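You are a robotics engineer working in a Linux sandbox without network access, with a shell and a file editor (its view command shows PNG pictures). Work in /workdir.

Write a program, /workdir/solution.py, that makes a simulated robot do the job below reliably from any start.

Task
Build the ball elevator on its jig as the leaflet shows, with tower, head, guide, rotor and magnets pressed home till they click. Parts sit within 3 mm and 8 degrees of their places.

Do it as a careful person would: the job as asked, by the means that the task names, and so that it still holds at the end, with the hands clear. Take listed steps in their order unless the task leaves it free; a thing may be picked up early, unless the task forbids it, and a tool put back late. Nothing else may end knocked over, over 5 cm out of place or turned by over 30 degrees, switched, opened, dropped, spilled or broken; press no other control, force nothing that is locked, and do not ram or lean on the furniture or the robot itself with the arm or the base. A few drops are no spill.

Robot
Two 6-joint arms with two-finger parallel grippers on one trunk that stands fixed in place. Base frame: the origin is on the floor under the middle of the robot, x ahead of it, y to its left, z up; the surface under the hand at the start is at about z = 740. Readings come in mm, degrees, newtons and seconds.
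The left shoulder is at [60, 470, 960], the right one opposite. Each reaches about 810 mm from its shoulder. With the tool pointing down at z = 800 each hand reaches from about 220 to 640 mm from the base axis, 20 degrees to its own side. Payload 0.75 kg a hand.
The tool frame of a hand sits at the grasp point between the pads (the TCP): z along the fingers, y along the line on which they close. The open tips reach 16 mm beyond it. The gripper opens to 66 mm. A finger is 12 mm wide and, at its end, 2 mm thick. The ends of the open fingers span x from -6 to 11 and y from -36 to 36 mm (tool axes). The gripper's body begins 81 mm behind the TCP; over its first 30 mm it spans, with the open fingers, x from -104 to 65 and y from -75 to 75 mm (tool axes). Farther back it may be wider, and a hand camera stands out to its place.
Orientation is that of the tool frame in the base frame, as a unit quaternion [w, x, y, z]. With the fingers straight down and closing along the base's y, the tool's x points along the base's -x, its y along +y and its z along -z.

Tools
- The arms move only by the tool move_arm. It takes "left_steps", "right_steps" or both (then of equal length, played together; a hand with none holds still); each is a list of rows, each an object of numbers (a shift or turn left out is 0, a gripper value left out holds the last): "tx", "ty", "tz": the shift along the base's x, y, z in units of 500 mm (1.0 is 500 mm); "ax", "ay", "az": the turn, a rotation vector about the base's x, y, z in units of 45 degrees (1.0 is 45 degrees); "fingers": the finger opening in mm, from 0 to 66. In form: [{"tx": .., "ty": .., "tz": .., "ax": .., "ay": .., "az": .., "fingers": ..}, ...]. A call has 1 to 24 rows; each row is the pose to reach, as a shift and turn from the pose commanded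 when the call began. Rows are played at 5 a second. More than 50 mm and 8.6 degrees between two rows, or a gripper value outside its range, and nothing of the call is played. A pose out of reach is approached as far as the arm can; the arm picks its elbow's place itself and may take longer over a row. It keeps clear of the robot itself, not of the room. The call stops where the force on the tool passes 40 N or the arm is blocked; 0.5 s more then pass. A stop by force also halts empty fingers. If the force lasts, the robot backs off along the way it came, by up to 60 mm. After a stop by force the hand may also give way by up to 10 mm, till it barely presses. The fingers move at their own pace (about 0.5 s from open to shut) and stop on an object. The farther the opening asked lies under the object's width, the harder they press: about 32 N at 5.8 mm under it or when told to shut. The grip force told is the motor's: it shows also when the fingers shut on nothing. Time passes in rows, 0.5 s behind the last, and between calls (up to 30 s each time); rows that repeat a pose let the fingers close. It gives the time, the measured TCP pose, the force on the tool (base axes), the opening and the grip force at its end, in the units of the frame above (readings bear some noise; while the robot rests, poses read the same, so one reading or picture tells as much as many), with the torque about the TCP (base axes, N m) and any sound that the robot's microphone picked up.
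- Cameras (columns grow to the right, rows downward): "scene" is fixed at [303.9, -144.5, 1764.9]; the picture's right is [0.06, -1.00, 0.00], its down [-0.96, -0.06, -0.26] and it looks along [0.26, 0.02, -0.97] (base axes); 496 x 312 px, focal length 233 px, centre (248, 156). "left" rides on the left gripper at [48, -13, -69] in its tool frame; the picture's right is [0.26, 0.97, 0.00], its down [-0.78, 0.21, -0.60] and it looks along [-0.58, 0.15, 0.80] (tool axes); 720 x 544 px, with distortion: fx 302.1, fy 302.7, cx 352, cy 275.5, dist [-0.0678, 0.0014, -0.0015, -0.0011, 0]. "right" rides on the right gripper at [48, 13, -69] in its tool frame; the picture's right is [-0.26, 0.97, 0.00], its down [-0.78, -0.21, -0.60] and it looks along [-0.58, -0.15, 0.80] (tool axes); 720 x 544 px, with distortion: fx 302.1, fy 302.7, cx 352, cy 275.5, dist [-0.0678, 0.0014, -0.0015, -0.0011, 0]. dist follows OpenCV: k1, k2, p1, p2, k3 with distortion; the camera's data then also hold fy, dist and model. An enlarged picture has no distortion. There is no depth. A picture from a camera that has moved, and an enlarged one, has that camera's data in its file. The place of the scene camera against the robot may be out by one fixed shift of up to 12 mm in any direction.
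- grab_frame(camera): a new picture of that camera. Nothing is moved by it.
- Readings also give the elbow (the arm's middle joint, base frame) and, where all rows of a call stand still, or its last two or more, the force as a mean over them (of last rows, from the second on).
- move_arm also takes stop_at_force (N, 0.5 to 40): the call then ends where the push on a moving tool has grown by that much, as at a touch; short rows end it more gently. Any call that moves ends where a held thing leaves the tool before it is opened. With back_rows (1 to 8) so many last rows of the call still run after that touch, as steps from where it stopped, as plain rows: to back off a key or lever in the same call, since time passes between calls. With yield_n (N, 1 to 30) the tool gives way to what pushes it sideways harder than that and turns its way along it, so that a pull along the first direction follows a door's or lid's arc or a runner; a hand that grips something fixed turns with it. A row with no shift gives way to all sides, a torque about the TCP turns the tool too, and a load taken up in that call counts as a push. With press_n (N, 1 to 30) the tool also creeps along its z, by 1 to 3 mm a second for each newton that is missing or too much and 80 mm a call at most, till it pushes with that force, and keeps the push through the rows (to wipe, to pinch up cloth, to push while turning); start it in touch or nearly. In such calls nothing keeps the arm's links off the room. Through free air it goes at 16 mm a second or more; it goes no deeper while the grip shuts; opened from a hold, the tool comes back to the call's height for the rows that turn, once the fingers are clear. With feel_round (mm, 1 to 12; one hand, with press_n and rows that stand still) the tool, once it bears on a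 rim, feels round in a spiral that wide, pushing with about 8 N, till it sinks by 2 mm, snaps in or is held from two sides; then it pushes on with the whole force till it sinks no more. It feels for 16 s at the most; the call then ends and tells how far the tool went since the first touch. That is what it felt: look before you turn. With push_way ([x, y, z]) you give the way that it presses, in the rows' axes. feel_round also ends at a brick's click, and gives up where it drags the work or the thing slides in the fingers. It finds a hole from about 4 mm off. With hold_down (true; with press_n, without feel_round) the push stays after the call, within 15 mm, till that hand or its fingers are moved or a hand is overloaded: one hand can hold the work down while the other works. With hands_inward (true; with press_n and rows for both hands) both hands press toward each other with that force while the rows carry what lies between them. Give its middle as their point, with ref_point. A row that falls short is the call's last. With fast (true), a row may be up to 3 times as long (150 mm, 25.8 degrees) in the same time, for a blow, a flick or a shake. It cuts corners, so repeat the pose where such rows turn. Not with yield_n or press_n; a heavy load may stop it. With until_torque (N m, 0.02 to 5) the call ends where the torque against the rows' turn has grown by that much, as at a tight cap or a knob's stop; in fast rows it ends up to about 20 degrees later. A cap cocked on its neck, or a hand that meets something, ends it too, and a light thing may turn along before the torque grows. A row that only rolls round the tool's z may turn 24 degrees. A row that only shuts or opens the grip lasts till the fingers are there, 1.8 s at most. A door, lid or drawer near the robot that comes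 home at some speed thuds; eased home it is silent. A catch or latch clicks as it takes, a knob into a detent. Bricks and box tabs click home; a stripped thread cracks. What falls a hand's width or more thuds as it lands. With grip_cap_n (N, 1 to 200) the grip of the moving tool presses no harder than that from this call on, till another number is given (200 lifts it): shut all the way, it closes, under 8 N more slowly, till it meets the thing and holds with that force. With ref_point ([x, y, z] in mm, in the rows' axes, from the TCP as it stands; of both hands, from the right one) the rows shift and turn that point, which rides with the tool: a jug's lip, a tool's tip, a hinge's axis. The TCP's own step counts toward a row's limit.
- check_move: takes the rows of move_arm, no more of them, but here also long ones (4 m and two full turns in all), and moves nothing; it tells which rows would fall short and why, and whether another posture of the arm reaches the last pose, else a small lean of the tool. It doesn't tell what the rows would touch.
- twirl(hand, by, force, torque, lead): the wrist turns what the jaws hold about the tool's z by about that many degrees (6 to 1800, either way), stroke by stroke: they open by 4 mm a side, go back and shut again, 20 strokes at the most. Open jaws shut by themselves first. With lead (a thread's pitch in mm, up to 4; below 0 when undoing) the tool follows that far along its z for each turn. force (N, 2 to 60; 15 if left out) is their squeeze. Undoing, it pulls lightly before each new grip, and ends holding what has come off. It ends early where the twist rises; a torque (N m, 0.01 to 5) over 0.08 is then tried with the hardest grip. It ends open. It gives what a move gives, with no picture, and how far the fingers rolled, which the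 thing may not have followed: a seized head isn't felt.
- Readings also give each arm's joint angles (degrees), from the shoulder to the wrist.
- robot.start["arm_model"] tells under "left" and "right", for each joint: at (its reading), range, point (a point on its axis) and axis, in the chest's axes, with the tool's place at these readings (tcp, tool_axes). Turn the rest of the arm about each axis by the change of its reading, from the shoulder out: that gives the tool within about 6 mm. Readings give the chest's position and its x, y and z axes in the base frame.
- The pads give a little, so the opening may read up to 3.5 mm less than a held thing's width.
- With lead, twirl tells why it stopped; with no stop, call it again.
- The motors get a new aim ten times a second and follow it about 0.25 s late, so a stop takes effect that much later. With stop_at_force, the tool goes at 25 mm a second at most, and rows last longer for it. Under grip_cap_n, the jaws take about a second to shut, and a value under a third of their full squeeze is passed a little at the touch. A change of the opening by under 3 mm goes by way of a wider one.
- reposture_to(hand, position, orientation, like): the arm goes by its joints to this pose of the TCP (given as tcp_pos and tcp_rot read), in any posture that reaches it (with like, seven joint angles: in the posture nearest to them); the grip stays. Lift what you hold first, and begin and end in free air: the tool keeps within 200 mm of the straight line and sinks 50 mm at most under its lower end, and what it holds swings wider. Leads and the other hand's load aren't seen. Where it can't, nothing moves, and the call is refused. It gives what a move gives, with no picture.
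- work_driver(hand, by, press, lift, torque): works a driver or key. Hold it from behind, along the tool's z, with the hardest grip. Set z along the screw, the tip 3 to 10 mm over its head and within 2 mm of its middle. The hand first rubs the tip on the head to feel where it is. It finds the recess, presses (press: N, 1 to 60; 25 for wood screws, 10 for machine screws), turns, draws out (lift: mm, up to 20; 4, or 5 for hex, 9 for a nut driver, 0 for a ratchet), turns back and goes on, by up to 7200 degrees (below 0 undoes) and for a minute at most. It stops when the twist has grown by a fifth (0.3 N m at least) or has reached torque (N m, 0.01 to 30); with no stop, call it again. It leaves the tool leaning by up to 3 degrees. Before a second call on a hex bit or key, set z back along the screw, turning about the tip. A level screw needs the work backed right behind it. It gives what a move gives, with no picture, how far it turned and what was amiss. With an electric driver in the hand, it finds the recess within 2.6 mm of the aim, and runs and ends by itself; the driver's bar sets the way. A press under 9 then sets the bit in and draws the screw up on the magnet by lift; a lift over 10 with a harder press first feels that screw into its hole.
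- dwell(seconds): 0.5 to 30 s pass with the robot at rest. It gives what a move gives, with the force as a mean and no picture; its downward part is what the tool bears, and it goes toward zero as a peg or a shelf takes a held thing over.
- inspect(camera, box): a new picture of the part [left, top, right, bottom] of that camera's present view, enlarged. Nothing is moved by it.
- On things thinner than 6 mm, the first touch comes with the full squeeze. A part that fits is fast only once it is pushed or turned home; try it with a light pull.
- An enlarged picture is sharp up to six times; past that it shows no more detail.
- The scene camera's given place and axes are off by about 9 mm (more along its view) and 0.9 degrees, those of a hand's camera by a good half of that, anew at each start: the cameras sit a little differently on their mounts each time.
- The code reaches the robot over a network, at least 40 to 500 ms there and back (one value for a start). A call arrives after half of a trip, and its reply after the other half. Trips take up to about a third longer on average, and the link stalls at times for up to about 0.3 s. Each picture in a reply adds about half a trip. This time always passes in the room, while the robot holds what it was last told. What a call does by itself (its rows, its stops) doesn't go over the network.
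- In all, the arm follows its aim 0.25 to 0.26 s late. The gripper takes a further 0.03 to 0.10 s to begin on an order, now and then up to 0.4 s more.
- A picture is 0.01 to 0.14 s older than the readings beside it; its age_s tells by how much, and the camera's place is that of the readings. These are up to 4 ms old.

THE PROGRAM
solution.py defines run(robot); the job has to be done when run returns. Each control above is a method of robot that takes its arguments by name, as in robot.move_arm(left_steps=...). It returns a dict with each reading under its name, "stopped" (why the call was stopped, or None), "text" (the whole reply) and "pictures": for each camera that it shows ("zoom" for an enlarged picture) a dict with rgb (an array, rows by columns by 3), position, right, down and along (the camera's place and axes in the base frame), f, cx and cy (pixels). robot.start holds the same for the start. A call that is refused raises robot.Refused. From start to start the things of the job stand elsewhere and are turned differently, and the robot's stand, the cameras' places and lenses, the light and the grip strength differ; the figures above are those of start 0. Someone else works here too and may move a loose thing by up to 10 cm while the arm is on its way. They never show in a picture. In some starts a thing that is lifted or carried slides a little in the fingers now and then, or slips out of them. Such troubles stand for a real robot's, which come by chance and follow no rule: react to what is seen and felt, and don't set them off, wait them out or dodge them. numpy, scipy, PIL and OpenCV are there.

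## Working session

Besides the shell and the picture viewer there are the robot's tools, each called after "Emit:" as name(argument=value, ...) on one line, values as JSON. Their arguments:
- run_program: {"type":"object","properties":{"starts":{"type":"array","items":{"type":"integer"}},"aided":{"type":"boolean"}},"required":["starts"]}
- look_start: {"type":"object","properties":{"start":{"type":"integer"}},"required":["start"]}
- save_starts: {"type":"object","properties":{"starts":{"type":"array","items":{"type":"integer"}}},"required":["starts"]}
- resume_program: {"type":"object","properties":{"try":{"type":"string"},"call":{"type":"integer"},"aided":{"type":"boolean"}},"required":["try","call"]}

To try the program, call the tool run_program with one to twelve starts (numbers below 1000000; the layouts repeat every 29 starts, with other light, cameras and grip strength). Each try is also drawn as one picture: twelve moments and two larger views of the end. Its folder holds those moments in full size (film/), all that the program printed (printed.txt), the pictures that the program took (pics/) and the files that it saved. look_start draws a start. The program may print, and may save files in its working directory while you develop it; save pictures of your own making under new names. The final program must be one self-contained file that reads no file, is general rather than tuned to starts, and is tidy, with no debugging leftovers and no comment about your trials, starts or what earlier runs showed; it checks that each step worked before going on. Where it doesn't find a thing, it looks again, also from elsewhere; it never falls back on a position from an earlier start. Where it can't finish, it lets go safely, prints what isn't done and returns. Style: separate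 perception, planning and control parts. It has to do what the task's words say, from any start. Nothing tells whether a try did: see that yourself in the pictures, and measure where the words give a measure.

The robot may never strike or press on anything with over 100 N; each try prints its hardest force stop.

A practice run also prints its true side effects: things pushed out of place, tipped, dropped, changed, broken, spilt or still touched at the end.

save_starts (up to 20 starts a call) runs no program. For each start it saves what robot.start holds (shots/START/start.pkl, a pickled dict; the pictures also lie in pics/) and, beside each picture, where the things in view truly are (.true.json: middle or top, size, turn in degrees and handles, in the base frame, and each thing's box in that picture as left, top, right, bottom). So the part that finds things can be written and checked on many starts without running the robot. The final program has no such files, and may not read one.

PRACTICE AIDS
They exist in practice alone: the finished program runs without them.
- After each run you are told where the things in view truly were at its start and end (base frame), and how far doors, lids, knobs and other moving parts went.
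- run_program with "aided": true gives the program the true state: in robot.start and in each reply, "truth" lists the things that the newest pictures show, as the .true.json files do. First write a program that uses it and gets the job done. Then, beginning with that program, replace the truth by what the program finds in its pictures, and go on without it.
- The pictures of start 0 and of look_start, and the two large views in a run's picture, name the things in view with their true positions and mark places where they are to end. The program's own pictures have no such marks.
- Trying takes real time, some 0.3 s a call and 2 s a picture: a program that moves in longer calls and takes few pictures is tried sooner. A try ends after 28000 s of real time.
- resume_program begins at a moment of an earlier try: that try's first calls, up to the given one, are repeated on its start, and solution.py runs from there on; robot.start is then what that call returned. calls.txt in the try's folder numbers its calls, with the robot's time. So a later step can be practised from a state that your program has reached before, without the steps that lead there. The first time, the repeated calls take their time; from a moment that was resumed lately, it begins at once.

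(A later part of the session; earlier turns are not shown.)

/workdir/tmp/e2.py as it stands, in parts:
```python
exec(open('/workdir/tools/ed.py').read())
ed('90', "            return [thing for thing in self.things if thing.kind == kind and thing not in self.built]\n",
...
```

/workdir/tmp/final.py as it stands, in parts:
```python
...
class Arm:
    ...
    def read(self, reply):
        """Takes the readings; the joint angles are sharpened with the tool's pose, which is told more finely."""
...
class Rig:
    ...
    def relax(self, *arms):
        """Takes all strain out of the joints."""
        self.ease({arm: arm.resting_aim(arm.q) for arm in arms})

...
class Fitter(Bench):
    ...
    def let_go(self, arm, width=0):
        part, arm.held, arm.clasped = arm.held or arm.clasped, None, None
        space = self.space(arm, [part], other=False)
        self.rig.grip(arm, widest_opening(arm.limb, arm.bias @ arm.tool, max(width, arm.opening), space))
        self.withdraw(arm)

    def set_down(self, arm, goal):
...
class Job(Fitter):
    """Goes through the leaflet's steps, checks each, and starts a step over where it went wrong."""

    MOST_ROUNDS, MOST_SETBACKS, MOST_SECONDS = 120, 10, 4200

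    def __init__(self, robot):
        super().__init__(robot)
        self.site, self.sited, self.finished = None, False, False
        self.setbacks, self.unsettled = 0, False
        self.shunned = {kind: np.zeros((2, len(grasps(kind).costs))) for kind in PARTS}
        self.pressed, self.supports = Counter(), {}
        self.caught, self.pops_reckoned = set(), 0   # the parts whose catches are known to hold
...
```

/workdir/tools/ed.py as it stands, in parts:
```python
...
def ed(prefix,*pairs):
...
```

View /workdir/tmp/a.png

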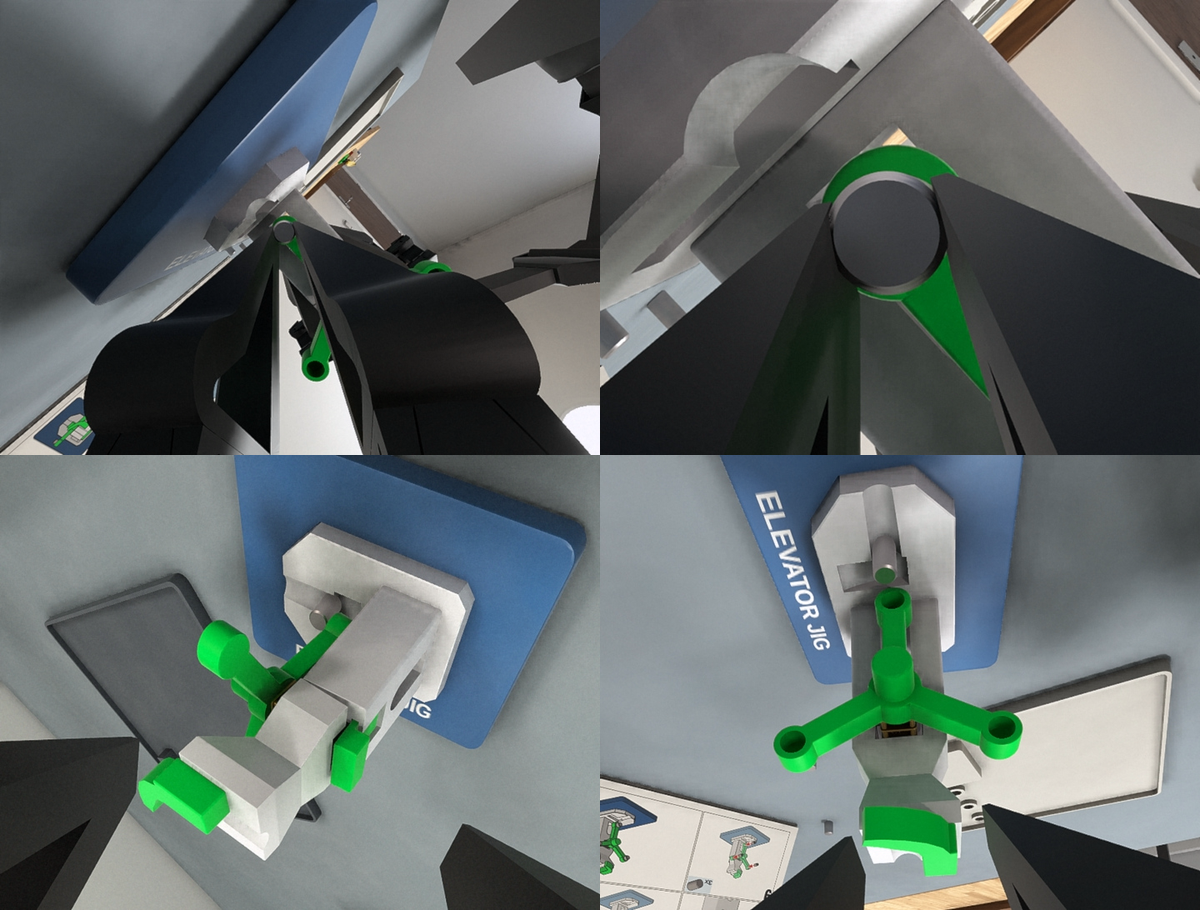

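```bash
cd /workdir; export OMP_NUM_THREADS=1; grep -n "def fit_mount" -A12 src/40_finding.py | cut -c1-170; cat > tmp/e3.py <<'EOF'
exec(open('/workdir/tools/ed.py').read())
Q='"'*3
ed('80', "        part, arm.held, arm.clasped = arm.held or arm.clasped, None, None\n        self.rig.relax(arm)\n",
 "        "+Q+"Opens the fingers and draws back. The hand keeps still on a seated magnet, so as not to wrench it from its catch."+Q+"\n        part, arm.held, arm.clasped = arm.held or arm.clasped, None, None\n        if part.kind != \"magnet\" or part not in self.built:\n            self.rig.relax(arm)\n")
ed('90', "120, 10, 4200", "120, 10, 2600")
EOF
python3 tmp/e3.py; grep -n "let_go(" src/*.py | cut -c1-110; python3 tools/final.py solution.py; grep -n -i "debug\|log(\|keep(\|save(\|open(\|pickle\|start [0-9]\|TODO\|earlier run" solution.py | head; grep -n "print(" solution.py; timeout 100 python3 tools/mock.py 053_start95 $(ls runs/053_start95 | grep -o "state_[0-9]*" | cut -d_ -f2 | sort -n | tail -3 | head -1) 2>&1 | tail -3 | cut -c1-150; python3 -c "import solution; print(solution.run)"
```

```text
9:def fit_mount(limb, shots):
10-    """The camera's pose in the tool frame and its covariance, from views of the fingers at known openings."""
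11-    camera = Body(limb.told_mount)
12-    ties = [Tie(camera, Limb.SPREAD[Limb.MOUNT])]
13-    pairs = [(view.through(camera), Body(np.eye(4), finger_shape(round(opening, 1), False))) for view, opening in shots]
14-    trials = []
15-    for step in itertools.product((-3, 3), (-3, 3), (-9, 0, 9)):
16-        camera.local = limb.told_mount @ pose(step)
17-        traces, _ = fit(pairs, [camera], ties, (6, 4, 2.5, 1.2), most=60)
18-        trials.append((sum(trace.support(True) for trace in traces), camera.local))
19-    camera.local = max(trials, key=first)[1]
20-    traces, covariance = fit(pairs, [camera], ties, (1.2, 0.8, 0.6))
21-    return camera.local, covariance, np.mean([trace.support(True) for trace in traces])
src/80_handling.py:48:            self.let_go(arm, width)
src/80_handling.py:82:    def let_go(self, arm, width=0):
src/80_handling.py:101:        self.let_go(arm)
src/80_handling.py:125:        self.let_go(arm)
src/80_handling.py:357:                self.let_go(arm)
src/80_handling.py:365:                self.let_go(rig.other(arm))
src/80_handling.py:398:                self.let_go(each)
src/90_job.py:208:                self.let_go(arm)
src/90_job.py:235:                    self.let_go(arm)
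unused: {'run'} set()
3231 lines; longest 143
1622:    openness = np.log(np.maximum(space.clearance(limb, postures.reshape(-1, 6), balls, 80), 0.1)).reshape(len(ways), -1)
1980:def blueprint(T):
2016:        self.limbs, things = limbs, blueprint(pose(MIDDLE))
3006:                print("Starting a step over:", setback)
3228:        print("Stopped:", error)
3231:    print("Not done: " + "; ".join(lacks) if lacks else "The ball elevator is built.")
60 audit 7 mot 90 z0.0 0.0/0 rot 90 z0.0 0.0/0 gui 90 z0.0 0.0/0 mag 90 z0.0 0.0/0 foo 90 z0.0 0.0/0 mag 90 z0.0 0.0/0 tow 90 z0.0 0.0/0 mag 90 z0.0 0
65 audit 7 mot 90 z0.0 0.0/0 rot 90 z0.0 0.0/0 gui 90 z0.0 0.0/0 mag 90 z0.0 0.0/0 foo 90 z0.0 0.0/0 mag 90 z0.0 0.0/0 tow 90 z0.0 0.0/0 mag 90 z0.0 0
[]
<function run at 0x7fa9494eea20>
```

```bash
cd /workdir && python3 -c "import solution; print('ok')" && wc -l solution.py && md5sum solution.py
```

```text
ok
3231 solution.py
9add6a0a0f5f92d95506728df23d0334  solution.py
```

Emit:
run_program(starts=[1000,1007,1014,1021,1028,1035,1042,1049,1056,1063,1070,1077])

```text
start 1000: the program ran to its end; ended at 1716 s after 1043 calls; force stops 0; side effects: none; picture: runs/054_start1000/film.png
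truly, at the start (base frame, mm): elevator jig middle [454.0, -145.0, 747.0], turned 9.0 degrees; elevator foot middle [370.0, -506.0, 747.0], turned 139.0 degrees; motor cover middle [638.0, -401.0, 745.0], turned -30.0 degrees; gear motor middle [487.0, -337.0, 752.0], turned -30.0 degrees; elevator tower middle [571.0, -165.0, 776.0], turned 83.0 degrees; chute head middle [613.0, 144.0, 772.0], turned -62.0 degrees; curved ball guide middle [423.0, 108.0, 753.0], turned 156.0 degrees; three-armed rotor middle [381.0, 220.0, 755.0], turned 118.0 degrees; rod magnet middle [583.0, 270.0, 747.0], turned -37.0 degrees; rod magnet middle [363.0, -58.0, 747.0], turned -8.0 degrees; rod magnet middle [331.0, -68.0, 747.0], turned -82.0 degrees; rotor parts tray middle [408.0, 179.0, 746.0], turned -75.0 degrees; elevator parts tray middle [435.0, -340.0, 749.0], turned -90.0 degrees
truly, at the end (base frame, mm): elevator jig middle [444.0, -104.0, 747.0], turned 83.0 degrees; elevator foot middle [444.0, -104.0, 756.0], turned 83.0 degrees; gear motor middle [445.0, -95.0, 826.0], turned -99.0 degrees; elevator tower middle [447.0, -82.0, 790.0], turned 83.0 degrees; chute head middle [444.0, -88.0, 851.0], turned 84.0 degrees; curved ball guide middle [440.0, -104.0, 886.0], turned 84.0 degrees; three-armed rotor middle [453.0, -120.0, 831.0], turned 174.0 degrees; rod magnet middle [443.0, -116.0, 778.0], turned -9.0 degrees; rod magnet middle [402.0, -114.0, 849.0], turned -4.0 degrees; rod magnet middle [483.0, -122.0, 849.0], turned 175.0 degrees; elevator parts tray middle [435.0, -340.0, 749.0], turned -90.0 degrees; rotor parts tray middle [408.0, 179.0, 746.0], turned -75.0 degrees
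The ball elevator is built.

start 1007: the program ran to its end; ended at 2420 s after 1412 calls; force stops 0; side effects: none; picture: runs/054_start1007/film.png
truly, at the start (base frame, mm): elevator jig middle [445.0, -7.0, 747.0], turned -116.0 degrees; elevator foot middle [380.0, -199.0, 751.0], turned -88.0 degrees; motor cover middle [307.0, -74.0, 745.0], turned -50.0 degrees; gear motor middle [489.0, -241.0, 752.0], turned -33.0 degrees; elevator tower middle [489.0, -406.0, 776.0], turned -81.0 degrees; chute head middle [384.0, -294.0, 776.0], turned 139.0 degrees; curved ball guide middle [575.0, 63.0, 753.0], turned -26.0 degrees; three-armed rotor middle [399.0, 246.0, 755.0], turned -118.0 degrees; rod magnet middle [715.0, 353.0, 747.0], turned 28.0 degrees; rod magnet middle [304.0, 20.0, 747.0], turned 135.0 degrees; rod magnet middle [551.0, 220.0, 747.0], turned 53.0 degrees; rotor parts tray middle [427.0, 259.0, 746.0], turned -94.0 degrees; elevator parts tray middle [437.0, -243.0, 749.0], turned -92.0 degrees
truly, at the end (base frame, mm): elevator jig middle [396.0, -35.0, 747.0], turned -87.0 degrees; elevator foot middle [396.0, -35.0, 756.0], turned -87.0 degrees; motor cover middle [307.0, -74.0, 745.0], turned -50.0 degrees; gear motor middle [489.0, -241.0, 752.0], turned -32.0 degrees; elevator tower middle [489.0, -406.0, 776.0], turned -81.0 degrees; chute head middle [384.0, -294.0, 776.0], turned 139.0 degrees; curved ball guide middle [575.0, 63.0, 753.0], turned -26.0 degrees; three-armed rotor middle [399.0, 246.0, 755.0], turned -118.0 degrees; rod magnet middle [715.0, 353.0, 747.0], turned 28.0 degrees; rod magnet middle [304.0, 20.0, 747.0], turned 135.0 degrees; rod magnet middle [551.0, 220.0, 747.0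], turned 53.0 degrees; rotor parts tray middle [427.0, 259.0, 746.0], turned -94.0 degrees; elevator parts tray middle [437.0, -243.0, 749.0], turned -92.0 degrees
Starting a step over: stopped in row 6 (right hand): the held thing left the tool; the commanded pose is now the measured one
Starting a step over: the foot can't be found
Starting a step over: the foot can't be found
Starting a step over: the foot can't be found
Starting a step over: the foot can't be found
Starting a step over: the foot can't be found
Starting a step over: the foot can't be found
Starting a step over: the foot can't be found
Starting a step over: the foot can't be found
Starting a step over: the foot can't be found
Stopped: too many steps had to be done over
Not done: 1 foot not in; 1 tower not in; 1 cover not in; 1 motor not in; 1 head not in; 1 guide not in; 1 rotor not in; 3 magnet not in

start 1014: the program ran to its end; ended at 2166 s after 1146 calls; force stops 0; side effects: none; picture: runs/054_start1014/film.png
truly, at the start (base frame, mm): elevator jig middle [429.0, -73.0, 747.0], turned 79.0 degrees; elevator foot middle [427.0, -248.0, 751.0], turned -86.0 degrees; motor cover middle [631.0, -142.0, 745.0], turned -64.0 degrees; gear motor middle [537.0, -287.0, 752.0], turned -31.0 degrees; elevator tower middle [382.0, -415.0, 776.0], turned -111.0 degrees; chute head middle [568.0, -142.0, 772.0], turned 174.0 degrees; curved ball guide middle [564.0, 72.0, 753.0], turned -142.0 degrees; three-armed rotor middle [585.0, -31.0, 751.0], turned -61.0 degrees; rod magnet middle [447.0, 271.0, 751.0], turned -10.0 degrees; rod magnet middle [671.0, 204.0, 747.0], turned -6.0 degrees; rod magnet middle [335.0, 61.0, 747.0], turned -72.0 degrees; rotor parts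 tray middle [485.0, 180.0, 746.0], turned -90.0 degrees; elevator parts tray middle [485.0, -290.0, 749.0], turned -90.0 degrees
truly, at the end (base frame, mm): elevator jig middle [429.0, -73.0, 747.0], turned 79.0 degrees; elevator foot middle [429.0, -73.0, 756.0], turned 79.0 degrees; motor cover middle [437.0, -38.0, 823.0], turned 79.0 degrees; gear motor middle [431.0, -64.0, 826.0], turned -103.0 degrees; elevator tower middle [434.0, -52.0, 790.0], turned 79.0 degrees; chute head middle [431.0, -58.0, 851.0], turned 78.0 degrees; curved ball guide middle [424.0, -73.0, 885.0], turned 77.0 degrees; three-armed rotor middle [426.0, -87.0, 813.0], turned -100.0 degrees; rod magnet middle [465.0, -97.0, 849.0], turned 168.0 degrees; rod magnet middle [426.0, -85.0, 778.0], turned 171.0 degrees; rod magnet middle [386.0, -78.0, 849.0], turned 174.0 degrees; elevator parts tray middle [485.0, -290.0, 749.0], turned -90.0 degrees
Starting a step over: stopped in row 8 (right hand): the held thing left the tool; the commanded pose is now the measured one
The ball elevator is built.

start 1021: the program ran to its end; ended at 1856 s after 1054 calls; force stops 0; side effects: none; picture: runs/054_start1021/film.png
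truly, at the start (base frame, mm): elevator jig middle [544.0, 32.0, 747.0], turned 2.0 degrees; elevator foot middle [461.0, -397.0, 747.0], turned 31.0 degrees; motor cover middle [445.0, -234.0, 749.0], turned 145.0 degrees; gear motor middle [478.0, -211.0, 752.0], turned -30.0 degrees; elevator tower middle [576.0, -102.0, 776.0], turned -111.0 degrees; chute head middle [351.0, -49.0, 772.0], turned 125.0 degrees; curved ball guide middle [308.0, 33.0, 753.0], turned -167.0 degrees; three-armed rotor middle [597.0, 365.0, 751.0], turned -92.0 degrees; rod magnet middle [417.0, 186.0, 751.0], turned -102.0 degrees; rod magnet middle [469.0, 234.0, 751.0], turned -107.0 degrees; rod magnet middle [535.0, 292.0, 751.0], turned -159.0 degrees; elevator parts tray middle [427.0, -214.0, 749.0], turned -89.0 degrees; rotor parts tray middle [431.0, 251.0, 746.0], turned -93.0 degrees
truly, at the end (base frame, mm): elevator jig middle [446.0, 42.0, 747.0], turned 85.0 degrees; elevator foot middle [446.0, 42.0, 756.0], turned 85.0 degrees; motor cover middle [449.0, 78.0, 823.0], turned 85.0 degrees; gear motor middle [447.0, 51.0, 826.0], turned -97.0 degrees; elevator tower middle [448.0, 64.0, 790.0], turned 85.0 degrees; chute head middle [446.0, 57.0, 851.0], turned 85.0 degrees; curved ball guide middle [441.0, 41.0, 886.0], turned 85.0 degrees; three-armed rotor middle [444.0, 28.0, 813.0], turned -87.0 degrees; rod magnet middle [485.0, 23.0, 849.0], turned -5.0 degrees; rod magnet middle [404.0, 32.0, 849.0], turned -8.0 degrees; rod magnet middle [444.0, 30.0, 778.0], turned 0.0 degrees; rotor parts tray middle [431.0, 251.0, 746.0], turned -93.0 degrees; elevator parts tray middle [427.0, -214.0, 749.0], turned -89.0 degrees
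Starting a step over: stopped in row 8 (right hand): the held thing left the tool; the commanded pose is now the measured one
The ball elevator is built.

start 1028: the program ran to its end; ended at 1668 s after 925 calls; force stops 0; side effects: none; picture: runs/054_start1028/film.png
truly, at the start (base frame, mm): elevator jig middle [367.0, -54.0, 747.0], turned 29.0 degrees; elevator foot middle [406.0, -275.0, 751.0], turned 5.0 degrees; motor cover middle [352.0, -179.0, 747.0], turned -90.0 degrees; gear motor middle [487.0, -287.0, 752.0], turned -30.0 degrees; elevator tower middle [362.0, -436.0, 776.0], turned -92.0 degrees; chute head middle [437.0, -450.0, 772.0], turned 56.0 degrees; curved ball guide middle [638.0, -87.0, 753.0], turned -79.0 degrees; three-armed rotor middle [384.0, 163.0, 755.0], turned 164.0 degrees; rod magnet middle [636.0, 187.0, 747.0], turned -63.0 degrees; rod magnet middle [534.0, 64.0, 747.0], turned 70.0 degrees; elevator parts tray middle [435.0, -290.0, 749.0], turned -90.0 degrees; rotor parts tray middle [404.0, 215.0, 746.0], turned -101.0 degrees
truly, at the end (base frame, mm): elevator jig middle [363.0, -46.0, 747.0], turned 69.0 degrees; elevator foot middle [363.0, -45.0, 756.0], turned 68.0 degrees; motor cover middle [376.0, -12.0, 823.0], turned 68.0 degrees; gear motor middle [366.0, -37.0, 826.0], turned -114.0 degrees; elevator tower middle [371.0, -25.0, 790.0], turned 68.0 degrees; chute head middle [367.0, -31.0, 851.0], turned 68.0 degrees; curved ball guide middle [358.0, -45.0, 885.0], turned 68.0 degrees; three-armed rotor middle [347.0, -56.0, 831.0], turned -21.0 degrees; rod magnet middle [395.0, -75.0, 849.0], turned -31.0 degrees; rod magnet middle [319.0, -44.0, 848.0], turned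 151.0 degrees; rod magnet middle [358.0, -57.0, 778.0], turned 157.0 degrees; elevator parts tray middle [437.0, -288.0, 749.0], turned -90.0 degrees; rotor parts tray middle [404.0, 215.0, 746.0], turned -101.0 degrees
The ball elevator is built.

start 1035: the program ran to its end; ended at 1446 s after 805 calls; force stops 0; side effects: none; picture: runs/054_start1035/film.png
truly, at the start (base frame, mm): elevator jig middle [563.0, -8.0, 747.0], turned -106.0 degrees; elevator foot middle [327.0, 39.0, 747.0], turned 48.0 degrees; motor cover middle [620.0, -307.0, 745.0], turned 134.0 degrees; gear motor middle [486.0, -230.0, 752.0], turned -32.0 degrees; elevator tower middle [521.0, -385.0, 776.0], turned 30.0 degrees; chute head middle [295.0, -74.0, 772.0], turned -150.0 degrees; curved ball guide middle [365.0, 225.0, 753.0], turned 147.0 degrees; three-armed rotor middle [704.0, 388.0, 751.0], turned -85.0 degrees; rod magnet middle [576.0, 379.0, 747.0], turned -135.0 degrees; rod magnet middle [486.0, 243.0, 751.0], turned 150.0 degrees; rod magnet middle [342.0, 367.0, 747.0], turned -134.0 degrees; rotor parts tray middle [435.0, 230.0, 746.0], turned -90.0 degrees; elevator parts tray middle [435.0, -232.0, 749.0], turned -92.0 degrees
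truly, at the end (base frame, mm): elevator jig middle [484.0, -23.0, 747.0], turned -94.0 degrees; elevator foot middle [484.0, -23.0, 756.0], turned -94.0 degrees; motor cover middle [482.0, -59.0, 823.0], turned -94.0 degrees; gear motor middle [484.0, -32.0, 826.0], turned 84.0 degrees; elevator tower middle [483.0, -44.0, 790.0], turned -94.0 degrees; chute head middle [484.0, -38.0, 851.0], turned -94.0 degrees; curved ball guide middle [489.0, -23.0, 886.0], turned -94.0 degrees; three-armed rotor middle [476.0, -7.0, 831.0], turned -7.0 degrees; rod magnet middle [526.0, -12.0, 849.0], turned -4.0 degrees; rod magnet middle [445.0, -4.0, 849.0], turned 175.0 degrees; elevator parts tray middle [435.0, -232.0, 749.0], turned -92.0 degrees; rotor parts tray middle [435.0, 230.0, 746.0], turned -90.0 degrees
The ball elevator is built.

start 1042: the program ran to its end; ended at 1876 s after 977 calls; force stops 0; side effects: none; picture: runs/054_start1042/film.png
truly, at the start (base frame, mm): elevator jig middle [505.0, -185.0, 747.0], turned 173.0 degrees; elevator foot middle [331.0, -393.0, 747.0], turned 106.0 degrees; motor cover middle [642.0, -227.0, 745.0], turned -115.0 degrees; gear motor middle [537.0, -387.0, 752.0], turned -30.0 degrees; elevator tower middle [446.0, -357.0, 780.0], turned -22.0 degrees; chute head middle [654.0, -386.0, 772.0], turned -99.0 degrees; curved ball guide middle [341.0, -105.0, 753.0], turned 137.0 degrees; three-armed rotor middle [449.0, 146.0, 755.0], turned -3.0 degrees; rod magnet middle [615.0, -141.0, 747.0], turned -95.0 degrees; rod magnet middle [635.0, -108.0, 747.0], turned 55.0 degrees; rod magnet middle [546.0, 197.0, 751.0], turned 114.0 degrees; elevator parts tray middle [485.0, -390.0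, 749.0], turned -90.0 degrees; rotor parts tray middle [493.0, 111.0, 746.0], turned -91.0 degrees
truly, at the end (base frame, mm): elevator jig middle [455.0, -115.0, 747.0], turned 113.0 degrees; elevator foot middle [455.0, -115.0, 756.0], turned 112.0 degrees; motor cover middle [441.0, -82.0, 823.0], turned 112.0 degrees; gear motor middle [452.0, -107.0, 826.0], turned -70.0 degrees; elevator tower middle [447.0, -95.0, 790.0], turned 112.0 degrees; chute head middle [448.0, -101.0, 851.0], turned 112.0 degrees; curved ball guide middle [451.0, -117.0, 886.0], turned 112.0 degrees; three-armed rotor middle [470.0, -126.0, 831.0], turned -160.0 degrees; rod magnet middle [460.0, -127.0, 778.0], turned -158.0 degrees; rod magnet middle [498.0, -114.0, 849.0], turned 25.0 degrees; rod magnet middle [423.0, -144.0, 849.0], turned -159.0 degrees; elevator parts tray middle [485.0, -390.0, 749.0], turned -90.0 degrees
Starting a step over: stopped in row 13 (left hand): the held thing left the tool; the commanded pose is now the measured one
The ball elevator is built.

start 1049: the program ran to its end; ended at 1318 s after 849 calls; force stops 0; side effects: none; picture: runs/054_start1049/film.png
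truly, at the start (base frame, mm): elevator jig middle [460.0, 10.0, 747.0], turned -81.0 degrees; elevator foot middle [308.0, 31.0, 747.0], turned 117.0 degrees; motor cover middle [351.0, -56.0, 745.0], turned 175.0 degrees; gear motor middle [437.0, -237.0, 752.0], turned -30.0 degrees; elevator tower middle [232.0, -324.0, 776.0], turned -78.0 degrees; chute head middle [524.0, -263.0, 772.0], turned 40.0 degrees; curved ball guide middle [368.0, 367.0, 755.0], turned 26.0 degrees; three-armed rotor middle [328.0, 192.0, 755.0], turned -104.0 degrees; rod magnet middle [520.0, 500.0, 747.0], turned 29.0 degrees; rod magnet middle [591.0, 193.0, 747.0], turned 94.0 degrees; rod magnet middle [554.0, 422.0, 747.0], turned 113.0 degrees; rotor parts tray middle [351.0, 239.0, 746.0], turned -97.0 degrees; elevator parts tray middle [385.0, -240.0, 749.0], turned -90.0 degrees; ball elevator leaflet middle [754.0, -60.0, 873.0], turned -94.0 degrees
truly, at the end (base frame, mm): elevator jig middle [460.0, 10.0, 747.0], turned -81.0 degrees; elevator foot middle [460.0, 10.0, 756.0], turned -80.0 degrees; motor cover middle [465.0, -26.0, 823.0], turned -80.0 degrees; elevator tower middle [463.0, -12.0, 790.0], turned -80.0 degrees; chute head middle [464.0, -5.0, 851.0], turned -81.0 degrees; curved ball guide middle [464.0, 12.0, 885.0], turned -81.0 degrees; three-armed rotor middle [468.0, 26.0, 831.0], turned -171.0 degrees; rod magnet middle [458.0, 22.0, 778.0], turned 6.0 degrees; rod magnet middle [418.0, 19.0, 849.0], turned -172.0 degrees; elevator parts tray middle [385.0, -240.0, 749.0], turned -90.0 degrees; rotor parts tray middle [352.0, 239.0, 746.0], turned -97.0 degrees
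The ball elevator is built.

start 1056: the program ran to its end; ended at 1752 s after 1064 calls; force stops 0; side effects: none; picture: runs/054_start1056/film.png
truly, at the start (base frame, mm): elevator jig middle [610.0, -78.0, 747.0], turned -95.0 degrees; elevator foot middle [317.0, -112.0, 747.0], turned -52.0 degrees; motor cover middle [496.0, -346.0, 749.0], turned -25.0 degrees; gear motor middle [534.0, -295.0, 752.0], turned -23.0 degrees; elevator tower middle [449.0, -83.0, 776.0], turned 169.0 degrees; chute head middle [433.0, 40.0, 772.0], turned -166.0 degrees; curved ball guide middle [608.0, 319.0, 755.0], turned -89.0 degrees; three-armed rotor middle [432.0, 241.0, 755.0], turned -104.0 degrees; rod magnet middle [607.0, 185.0, 747.0], turned -145.0 degrees; rod magnet middle [444.0, 160.0, 751.0], turned 122.0 degrees; rod magnet middle [408.0, 154.0, 751.0], turned 41.0 degrees; elevator parts tray middle [483.0, -304.0, 749.0], turned -83.0 degrees; rotor parts tray middle [467.0, 204.0, 746.0], turned -88.0 degrees
truly, at the end (base frame, mm): elevator jig middle [445.0, -80.0, 747.0], turned -85.0 degrees; elevator foot middle [445.0, -80.0, 756.0], turned -85.0 degrees; motor cover middle [448.0, -116.0, 823.0], turned -85.0 degrees; gear motor middle [445.0, -89.0, 826.0], turned 93.0 degrees; elevator tower middle [446.0, -102.0, 790.0], turned -85.0 degrees; chute head middle [447.0, -95.0, 851.0], turned -85.0 degrees; curved ball guide middle [449.0, -78.0, 885.0], turned -85.0 degrees; three-armed rotor middle [443.0, -66.0, 813.0], turned 88.0 degrees; rod magnet middle [402.0, -70.0, 849.0], turned 8.0 degrees; rod magnet middle [443.0, -68.0, 778.0], turned 7.0 degrees; rod magnet middle [483.0, -61.0, 848.0],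 turned -177.0 degrees; elevator parts tray middle [483.0, -304.0, 749.0], turned -83.0 degrees; rotor parts tray middle [467.0, 204.0, 746.0], turned -88.0 degrees
The ball elevator is built.

start 1063: the program ran to its end; ended at 1607 s after 924 calls; force stops 0; side effects: none; picture: runs/054_start1063/film.png
truly, at the start (base frame, mm): elevator jig middle [517.0, -4.0, 747.0], turned 22.0 degrees; elevator foot middle [292.0, -216.0, 747.0], turned 87.0 degrees; motor cover middle [407.0, -406.0, 745.0], turned -150.0 degrees; gear motor middle [487.0, -237.0, 752.0], turned -29.0 degrees; elevator tower middle [444.0, -151.0, 780.0], turned 153.0 degrees; chute head middle [597.0, -139.0, 772.0], turned 2.0 degrees; curved ball guide middle [613.0, 344.0, 753.0], turned -157.0 degrees; three-armed rotor middle [352.0, 6.0, 751.0], turned 178.0 degrees; rod magnet middle [636.0, 416.0, 747.0], turned 27.0 degrees; rod magnet middle [584.0, 139.0, 747.0], turned -138.0 degrees; rod magnet middle [429.0, 138.0, 751.0], turned -47.0 degrees; elevator parts tray middle [435.0, -240.0, 749.0], turned -90.0 degrees; rotor parts tray middle [419.0, 228.0, 746.0], turned -87.0 degrees
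truly, at the end (base frame, mm): elevator jig middle [473.0, 9.0, 747.0], turned 79.0 degrees; elevator foot middle [473.0, 9.0, 756.0], turned 79.0 degrees; motor cover middle [480.0, 44.0, 823.0], turned 79.0 degrees; gear motor middle [475.0, 18.0, 826.0], turned -102.0 degrees; elevator tower middle [477.0, 30.0, 790.0], turned 79.0 degrees; chute head middle [474.0, 23.0, 851.0], turned 79.0 degrees; curved ball guide middle [468.0, 7.0, 885.0], turned 79.0 degrees; three-armed rotor middle [471.0, -5.0, 813.0], turned -102.0 degrees; rod magnet middle [471.0, -2.0, 778.0], turned -173.0 degrees; rod magnet middle [511.0, -13.0, 848.0], turned 38.0 degrees; rod magnet middle [430.0, 0.0, 848.0], turned 172.0 degrees; elevator parts tray middle [434.0, -239.0, 749.0], turned -90.0 degrees; rotor parts tray middle [419.0, 228.0, 746.0], turned -87.0 degrees
The ball elevator is built.

start 1070: the program ran to its end; ended at 1983 s after 1219 calls; force stops 0; side effects: none; picture: runs/054_start1070/film.png
truly, at the start (base frame, mm): elevator jig middle [363.0, -39.0, 747.0], turned 163.0 degrees; elevator foot middle [280.0, -247.0, 747.0], turned 90.0 degrees; motor cover middle [515.0, -43.0, 745.0], turned -115.0 degrees; gear motor middle [487.0, -237.0, 752.0], turned -30.0 degrees; elevator tower middle [466.0, -404.0, 776.0], turned 70.0 degrees; chute head middle [426.0, -177.0, 776.0], turned 145.0 degrees; curved ball guide middle [582.0, 192.0, 753.0], turned -88.0 degrees; three-armed rotor middle [371.0, 256.0, 755.0], turned -55.0 degrees; rod magnet middle [436.0, 113.0, 747.0], turned -1.0 degrees; rod magnet middle [513.0, 52.0, 747.0], turned 25.0 degrees; rod magnet middle [552.0, 293.0, 747.0], turned 20.0 degrees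; elevator parts tray middle [435.0, -240.0, 749.0], turned -90.0 degrees; rotor parts tray middle [407.0, 252.0, 746.0], turned -80.0 degrees
truly, at the end (base frame, mm): elevator jig middle [361.0, -22.0, 747.0], turned 102.0 degrees; elevator foot middle [361.0, -22.0, 756.0], turned 102.0 degrees; motor cover middle [354.0, 13.0, 823.0], turned 102.0 degrees; gear motor middle [359.0, -13.0, 826.0], turned -79.0 degrees; elevator tower middle [357.0, -1.0, 790.0], turned 102.0 degrees; chute head middle [357.0, -8.0, 851.0], turned 102.0 degrees; curved ball guide middle [357.0, -26.0, 885.0], turned 102.0 degrees; three-armed rotor middle [364.0, -36.0, 813.0], turned -76.0 degrees; rod magnet middle [404.0, -29.0, 848.0], turned 8.0 degrees; rod magnet middle [363.0, -33.0, 778.0], turned -173.0 degrees; rod magnet middle [324.0, -46.0, 848.0], turned 18.0 degrees; rotor parts tray middle [409.0, 252.0, 746.0], turned -80.0 degrees; elevator parts tray middle [435.0, -238.0, 749.0], turned -90.0 degrees
Starting a step over: the magnet didn't go in
The ball elevator is built.

start 1077: the program ran to its end; ended at 1832 s after 888 calls; force stops 0; side effects: none; picture: runs/054_start1077/film.png
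truly, at the start (base frame, mm): elevator jig middle [329.0, -53.0, 747.0], turned 108.0 degrees; elevator foot middle [584.0, -60.0, 747.0], turned -107.0 degrees; motor cover middle [393.0, -463.0, 745.0], turned 67.0 degrees; gear motor middle [474.0, -272.0, 752.0], turned -29.0 degrees; elevator tower middle [493.0, -113.0, 776.0], turned 130.0 degrees; chute head middle [572.0, -168.0, 772.0], turned 28.0 degrees; curved ball guide middle [613.0, 312.0, 753.0], turned 114.0 degrees; three-armed rotor middle [392.0, 245.0, 755.0], turned -157.0 degrees; rod magnet middle [589.0, 136.0, 747.0], turned 30.0 degrees; rod magnet middle [436.0, 53.0, 747.0], turned 139.0 degrees; rod magnet middle [566.0, 70.0, 747.0], turned 21.0 degrees; elevator parts tray middle [423.0, -277.0, 749.0], turned -88.0 degrees; rotor parts tray middle [390.0, 190.0, 746.0], turned -95.0 degrees
truly, at the end (base frame, mm): elevator jig middle [329.0, -53.0, 747.0], turned 108.0 degrees; elevator foot middle [329.0, -53.0, 756.0], turned 108.0 degrees; motor cover middle [317.0, -18.0, 823.0], turned 108.0 degrees; gear motor middle [326.0, -44.0, 826.0], turned -74.0 degrees; elevator tower middle [322.0, -32.0, 790.0], turned 108.0 degrees; chute head middle [323.0, -39.0, 851.0], turned 108.0 degrees; curved ball guide middle [325.0, -56.0, 885.0], turned 107.0 degrees; three-armed rotor middle [333.0, -66.0, 813.0], turned -77.0 degrees; rod magnet middle [332.0, -64.0, 778.0], turned -151.0 degrees; rod magnet middle [372.0, -54.0, 849.0], turned 19.0 degrees; rod magnet middle [294.0, -80.0, 848.0], turned -11.0 degrees; elevator parts tray middle [423.0, -277.0, 749.0], turned -88.0 degrees; rotor parts tray middle [390.0, 189.0, 746.0], turned -95.0 degrees
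The ball elevator is built.
```

View /workdir/runs/054_start1000/film.png

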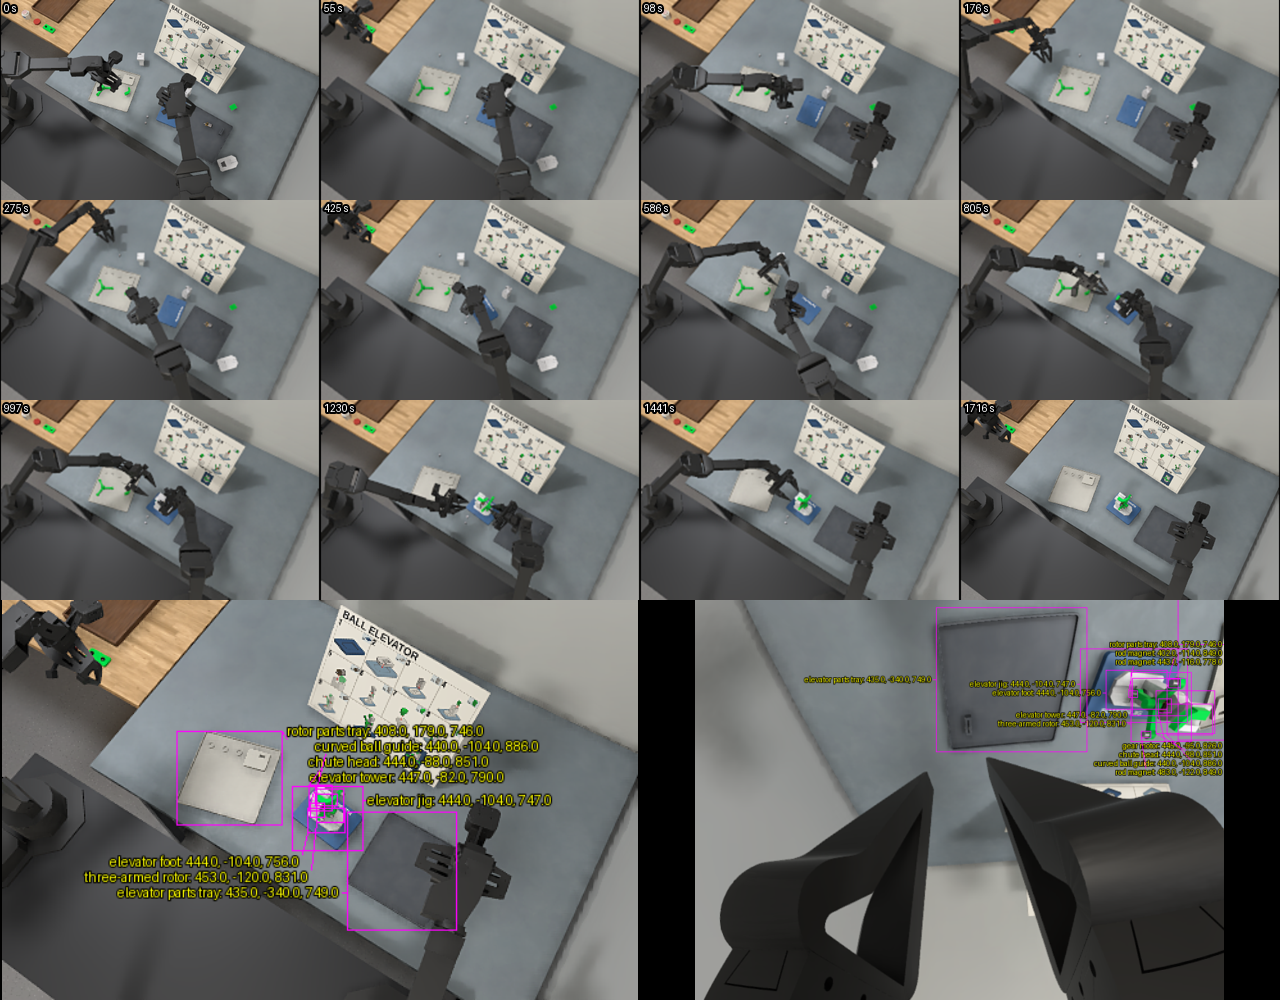

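View /workdir/runs/054_start1035/film.png

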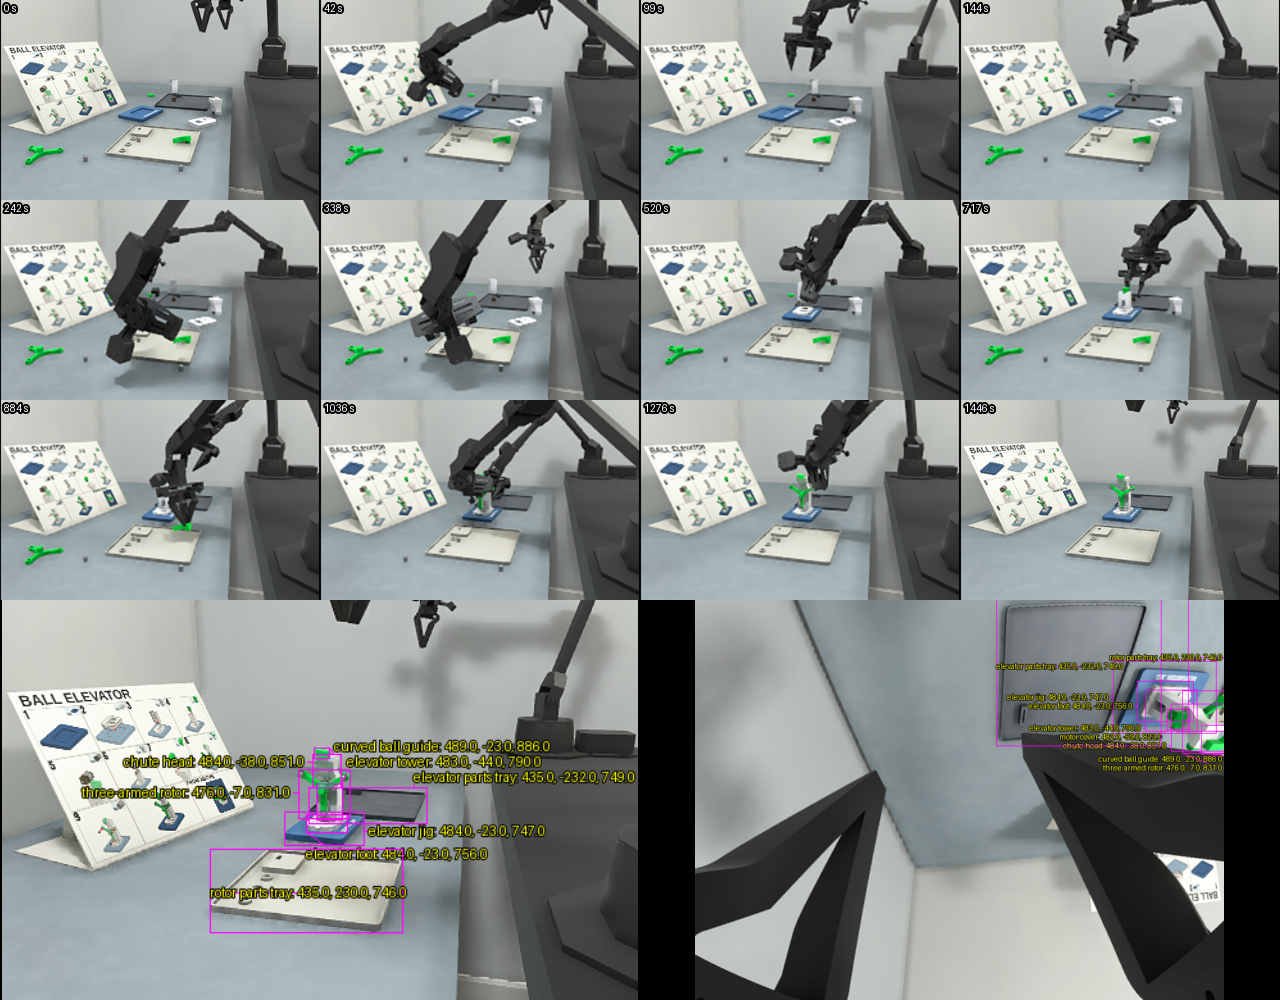

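View /workdir/runs/054_start1049/film.png

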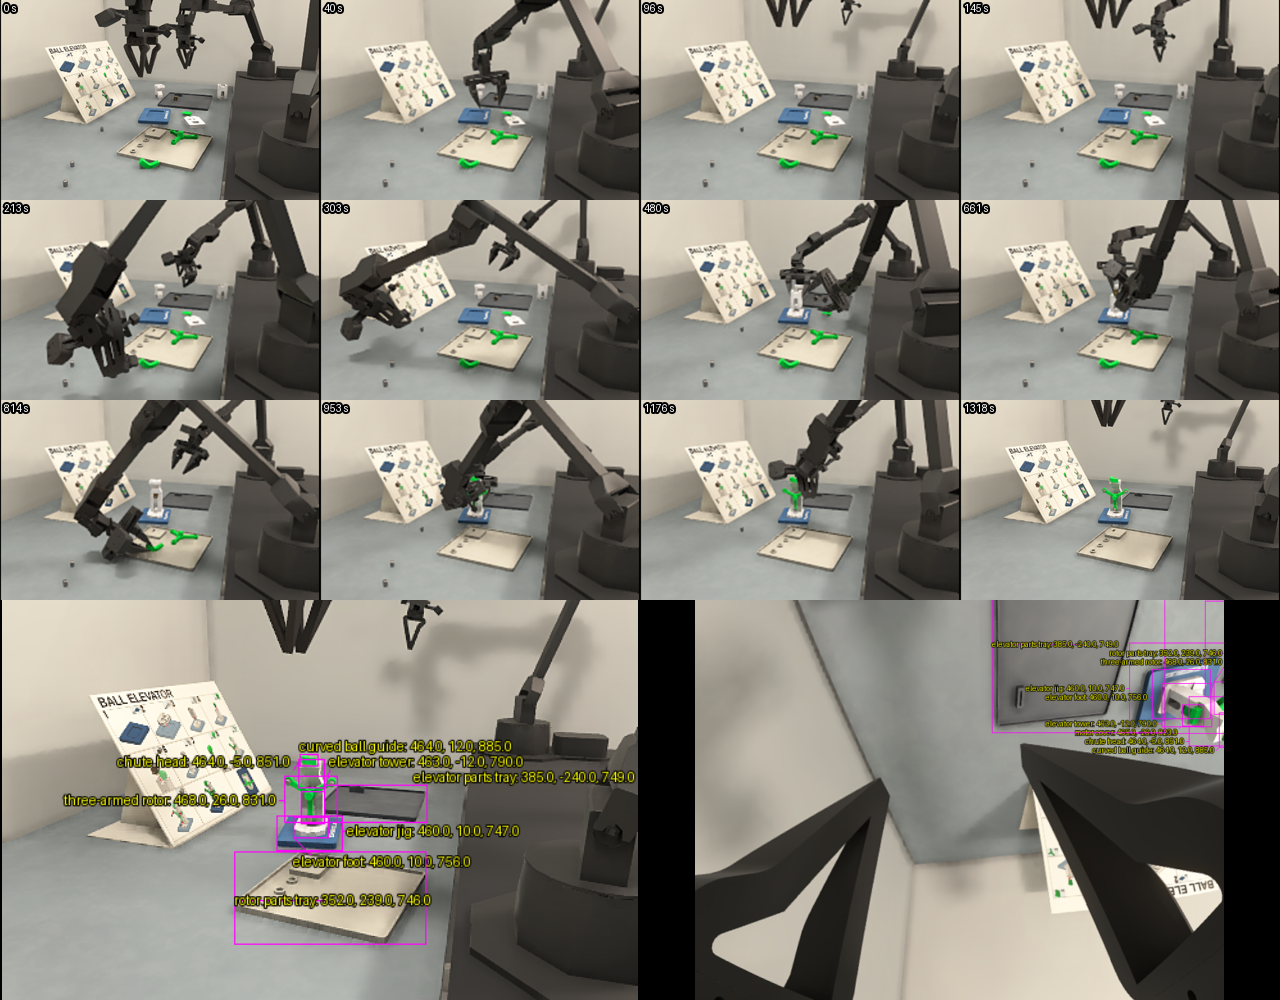

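View /workdir/runs/054_start1007/film.png

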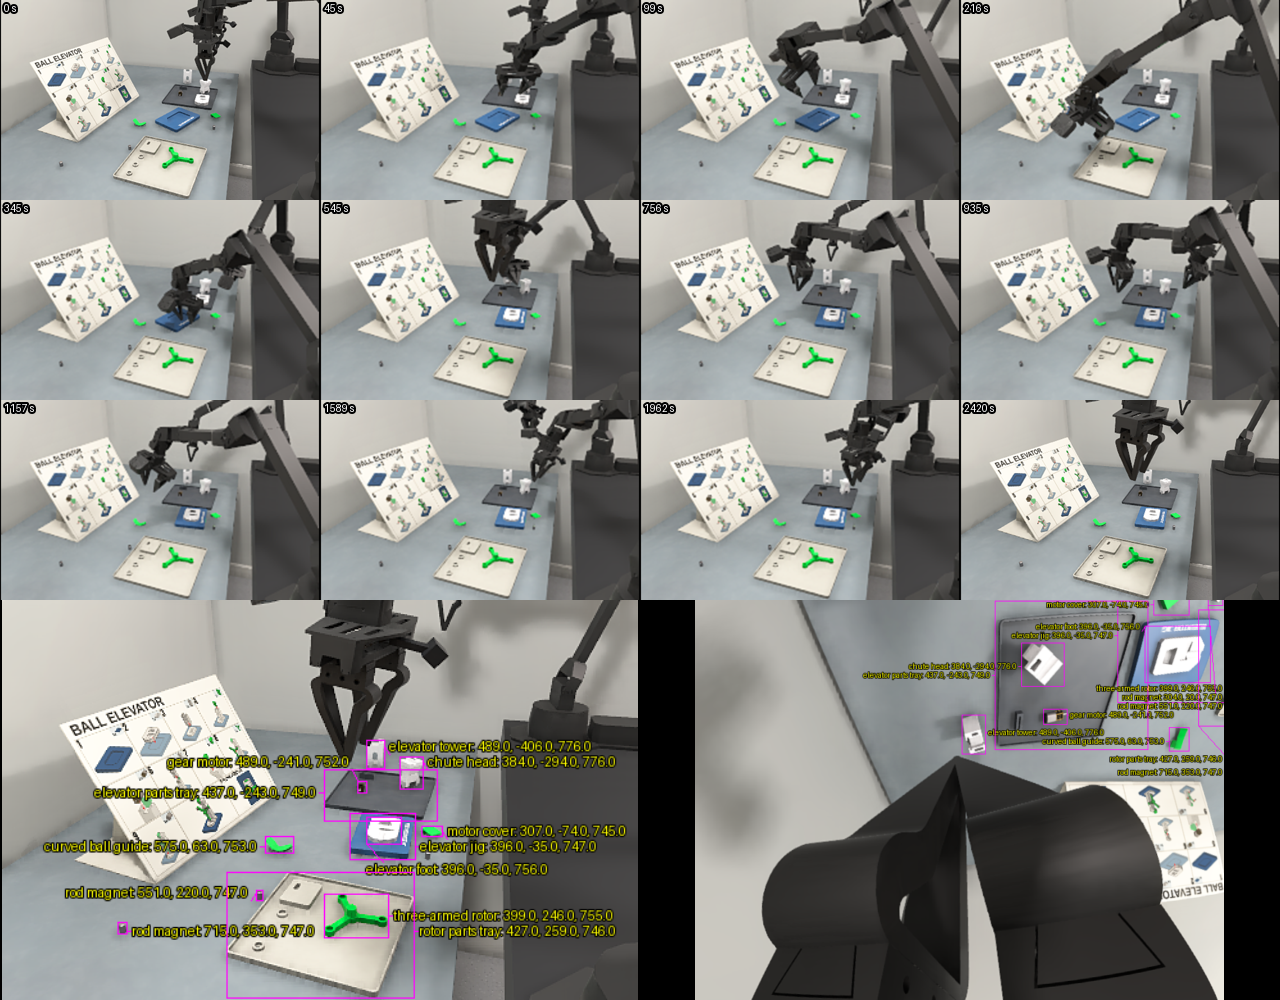

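```bash
cd /workdir; md5sum solution.py; for s in 1000 1035 1049 1063 1077; do echo == $s; ls runs/054_start$s; ls runs/054_start$s/film | tail -5; ls runs/054_start$s/pics | grep png | sort -n | tail -8; done; grep -n "left the tool" runs/054_start1007/calls.txt | head
```

```text
9add6a0a0f5f92d95506728df23d0334  solution.py
== 1000
calls.txt
film
film.png
pics
printed.txt
solution.py
07_805s.png
08_997s.png
09_1230s.png
10_1441s.png
11_1716s.png
1066_zoom.png
1067_zoom.png
1088_zoom.png
1090_zoom.png
1093_zoom.png
1098_zoom.png
1103_zoom.png
1105_zoom.png
== 1035
calls.txt
film
film.png
pics
printed.txt
solution.py
07_717s.png
08_884s.png
09_1036s.png
10_1276s.png
11_1446s.png
828_zoom.png
829_zoom.png
847_zoom.png
849_zoom.png
852_zoom.png
855_zoom.png
861_zoom.png
863_zoom.png
== 1049
calls.txt
film
film.png
pics
printed.txt
solution.py
07_661s.png
08_814s.png
09_953s.png
10_1176s.png
11_1318s.png
866_zoom.png
867_zoom.png
891_zoom.png
893_zoom.png
896_zoom.png
898_zoom.png
902_zoom.png
904_zoom.png
== 1063
calls.txt
film
film.png
pics
printed.txt
solution.py
07_764s.png
08_941s.png
09_1159s.png
10_1356s.png
11_1607s.png
946_zoom.png
947_zoom.png
968_zoom.png
970_zoom.png
972_zoom.png
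976_zoom.png
982_zoom.png
984_zoom.png
== 1077
calls.txt
film
film.png
pics
printed.txt
solution.py
07_864s.png
08_1066s.png
09_1252s.png
10_1541s.png
11_1832s.png
916_zoom.png
917_zoom.png
934_zoom.png
936_zoom.png
938_zoom.png
942_zoom.png
948_zoom.png
950_zoom.png
```

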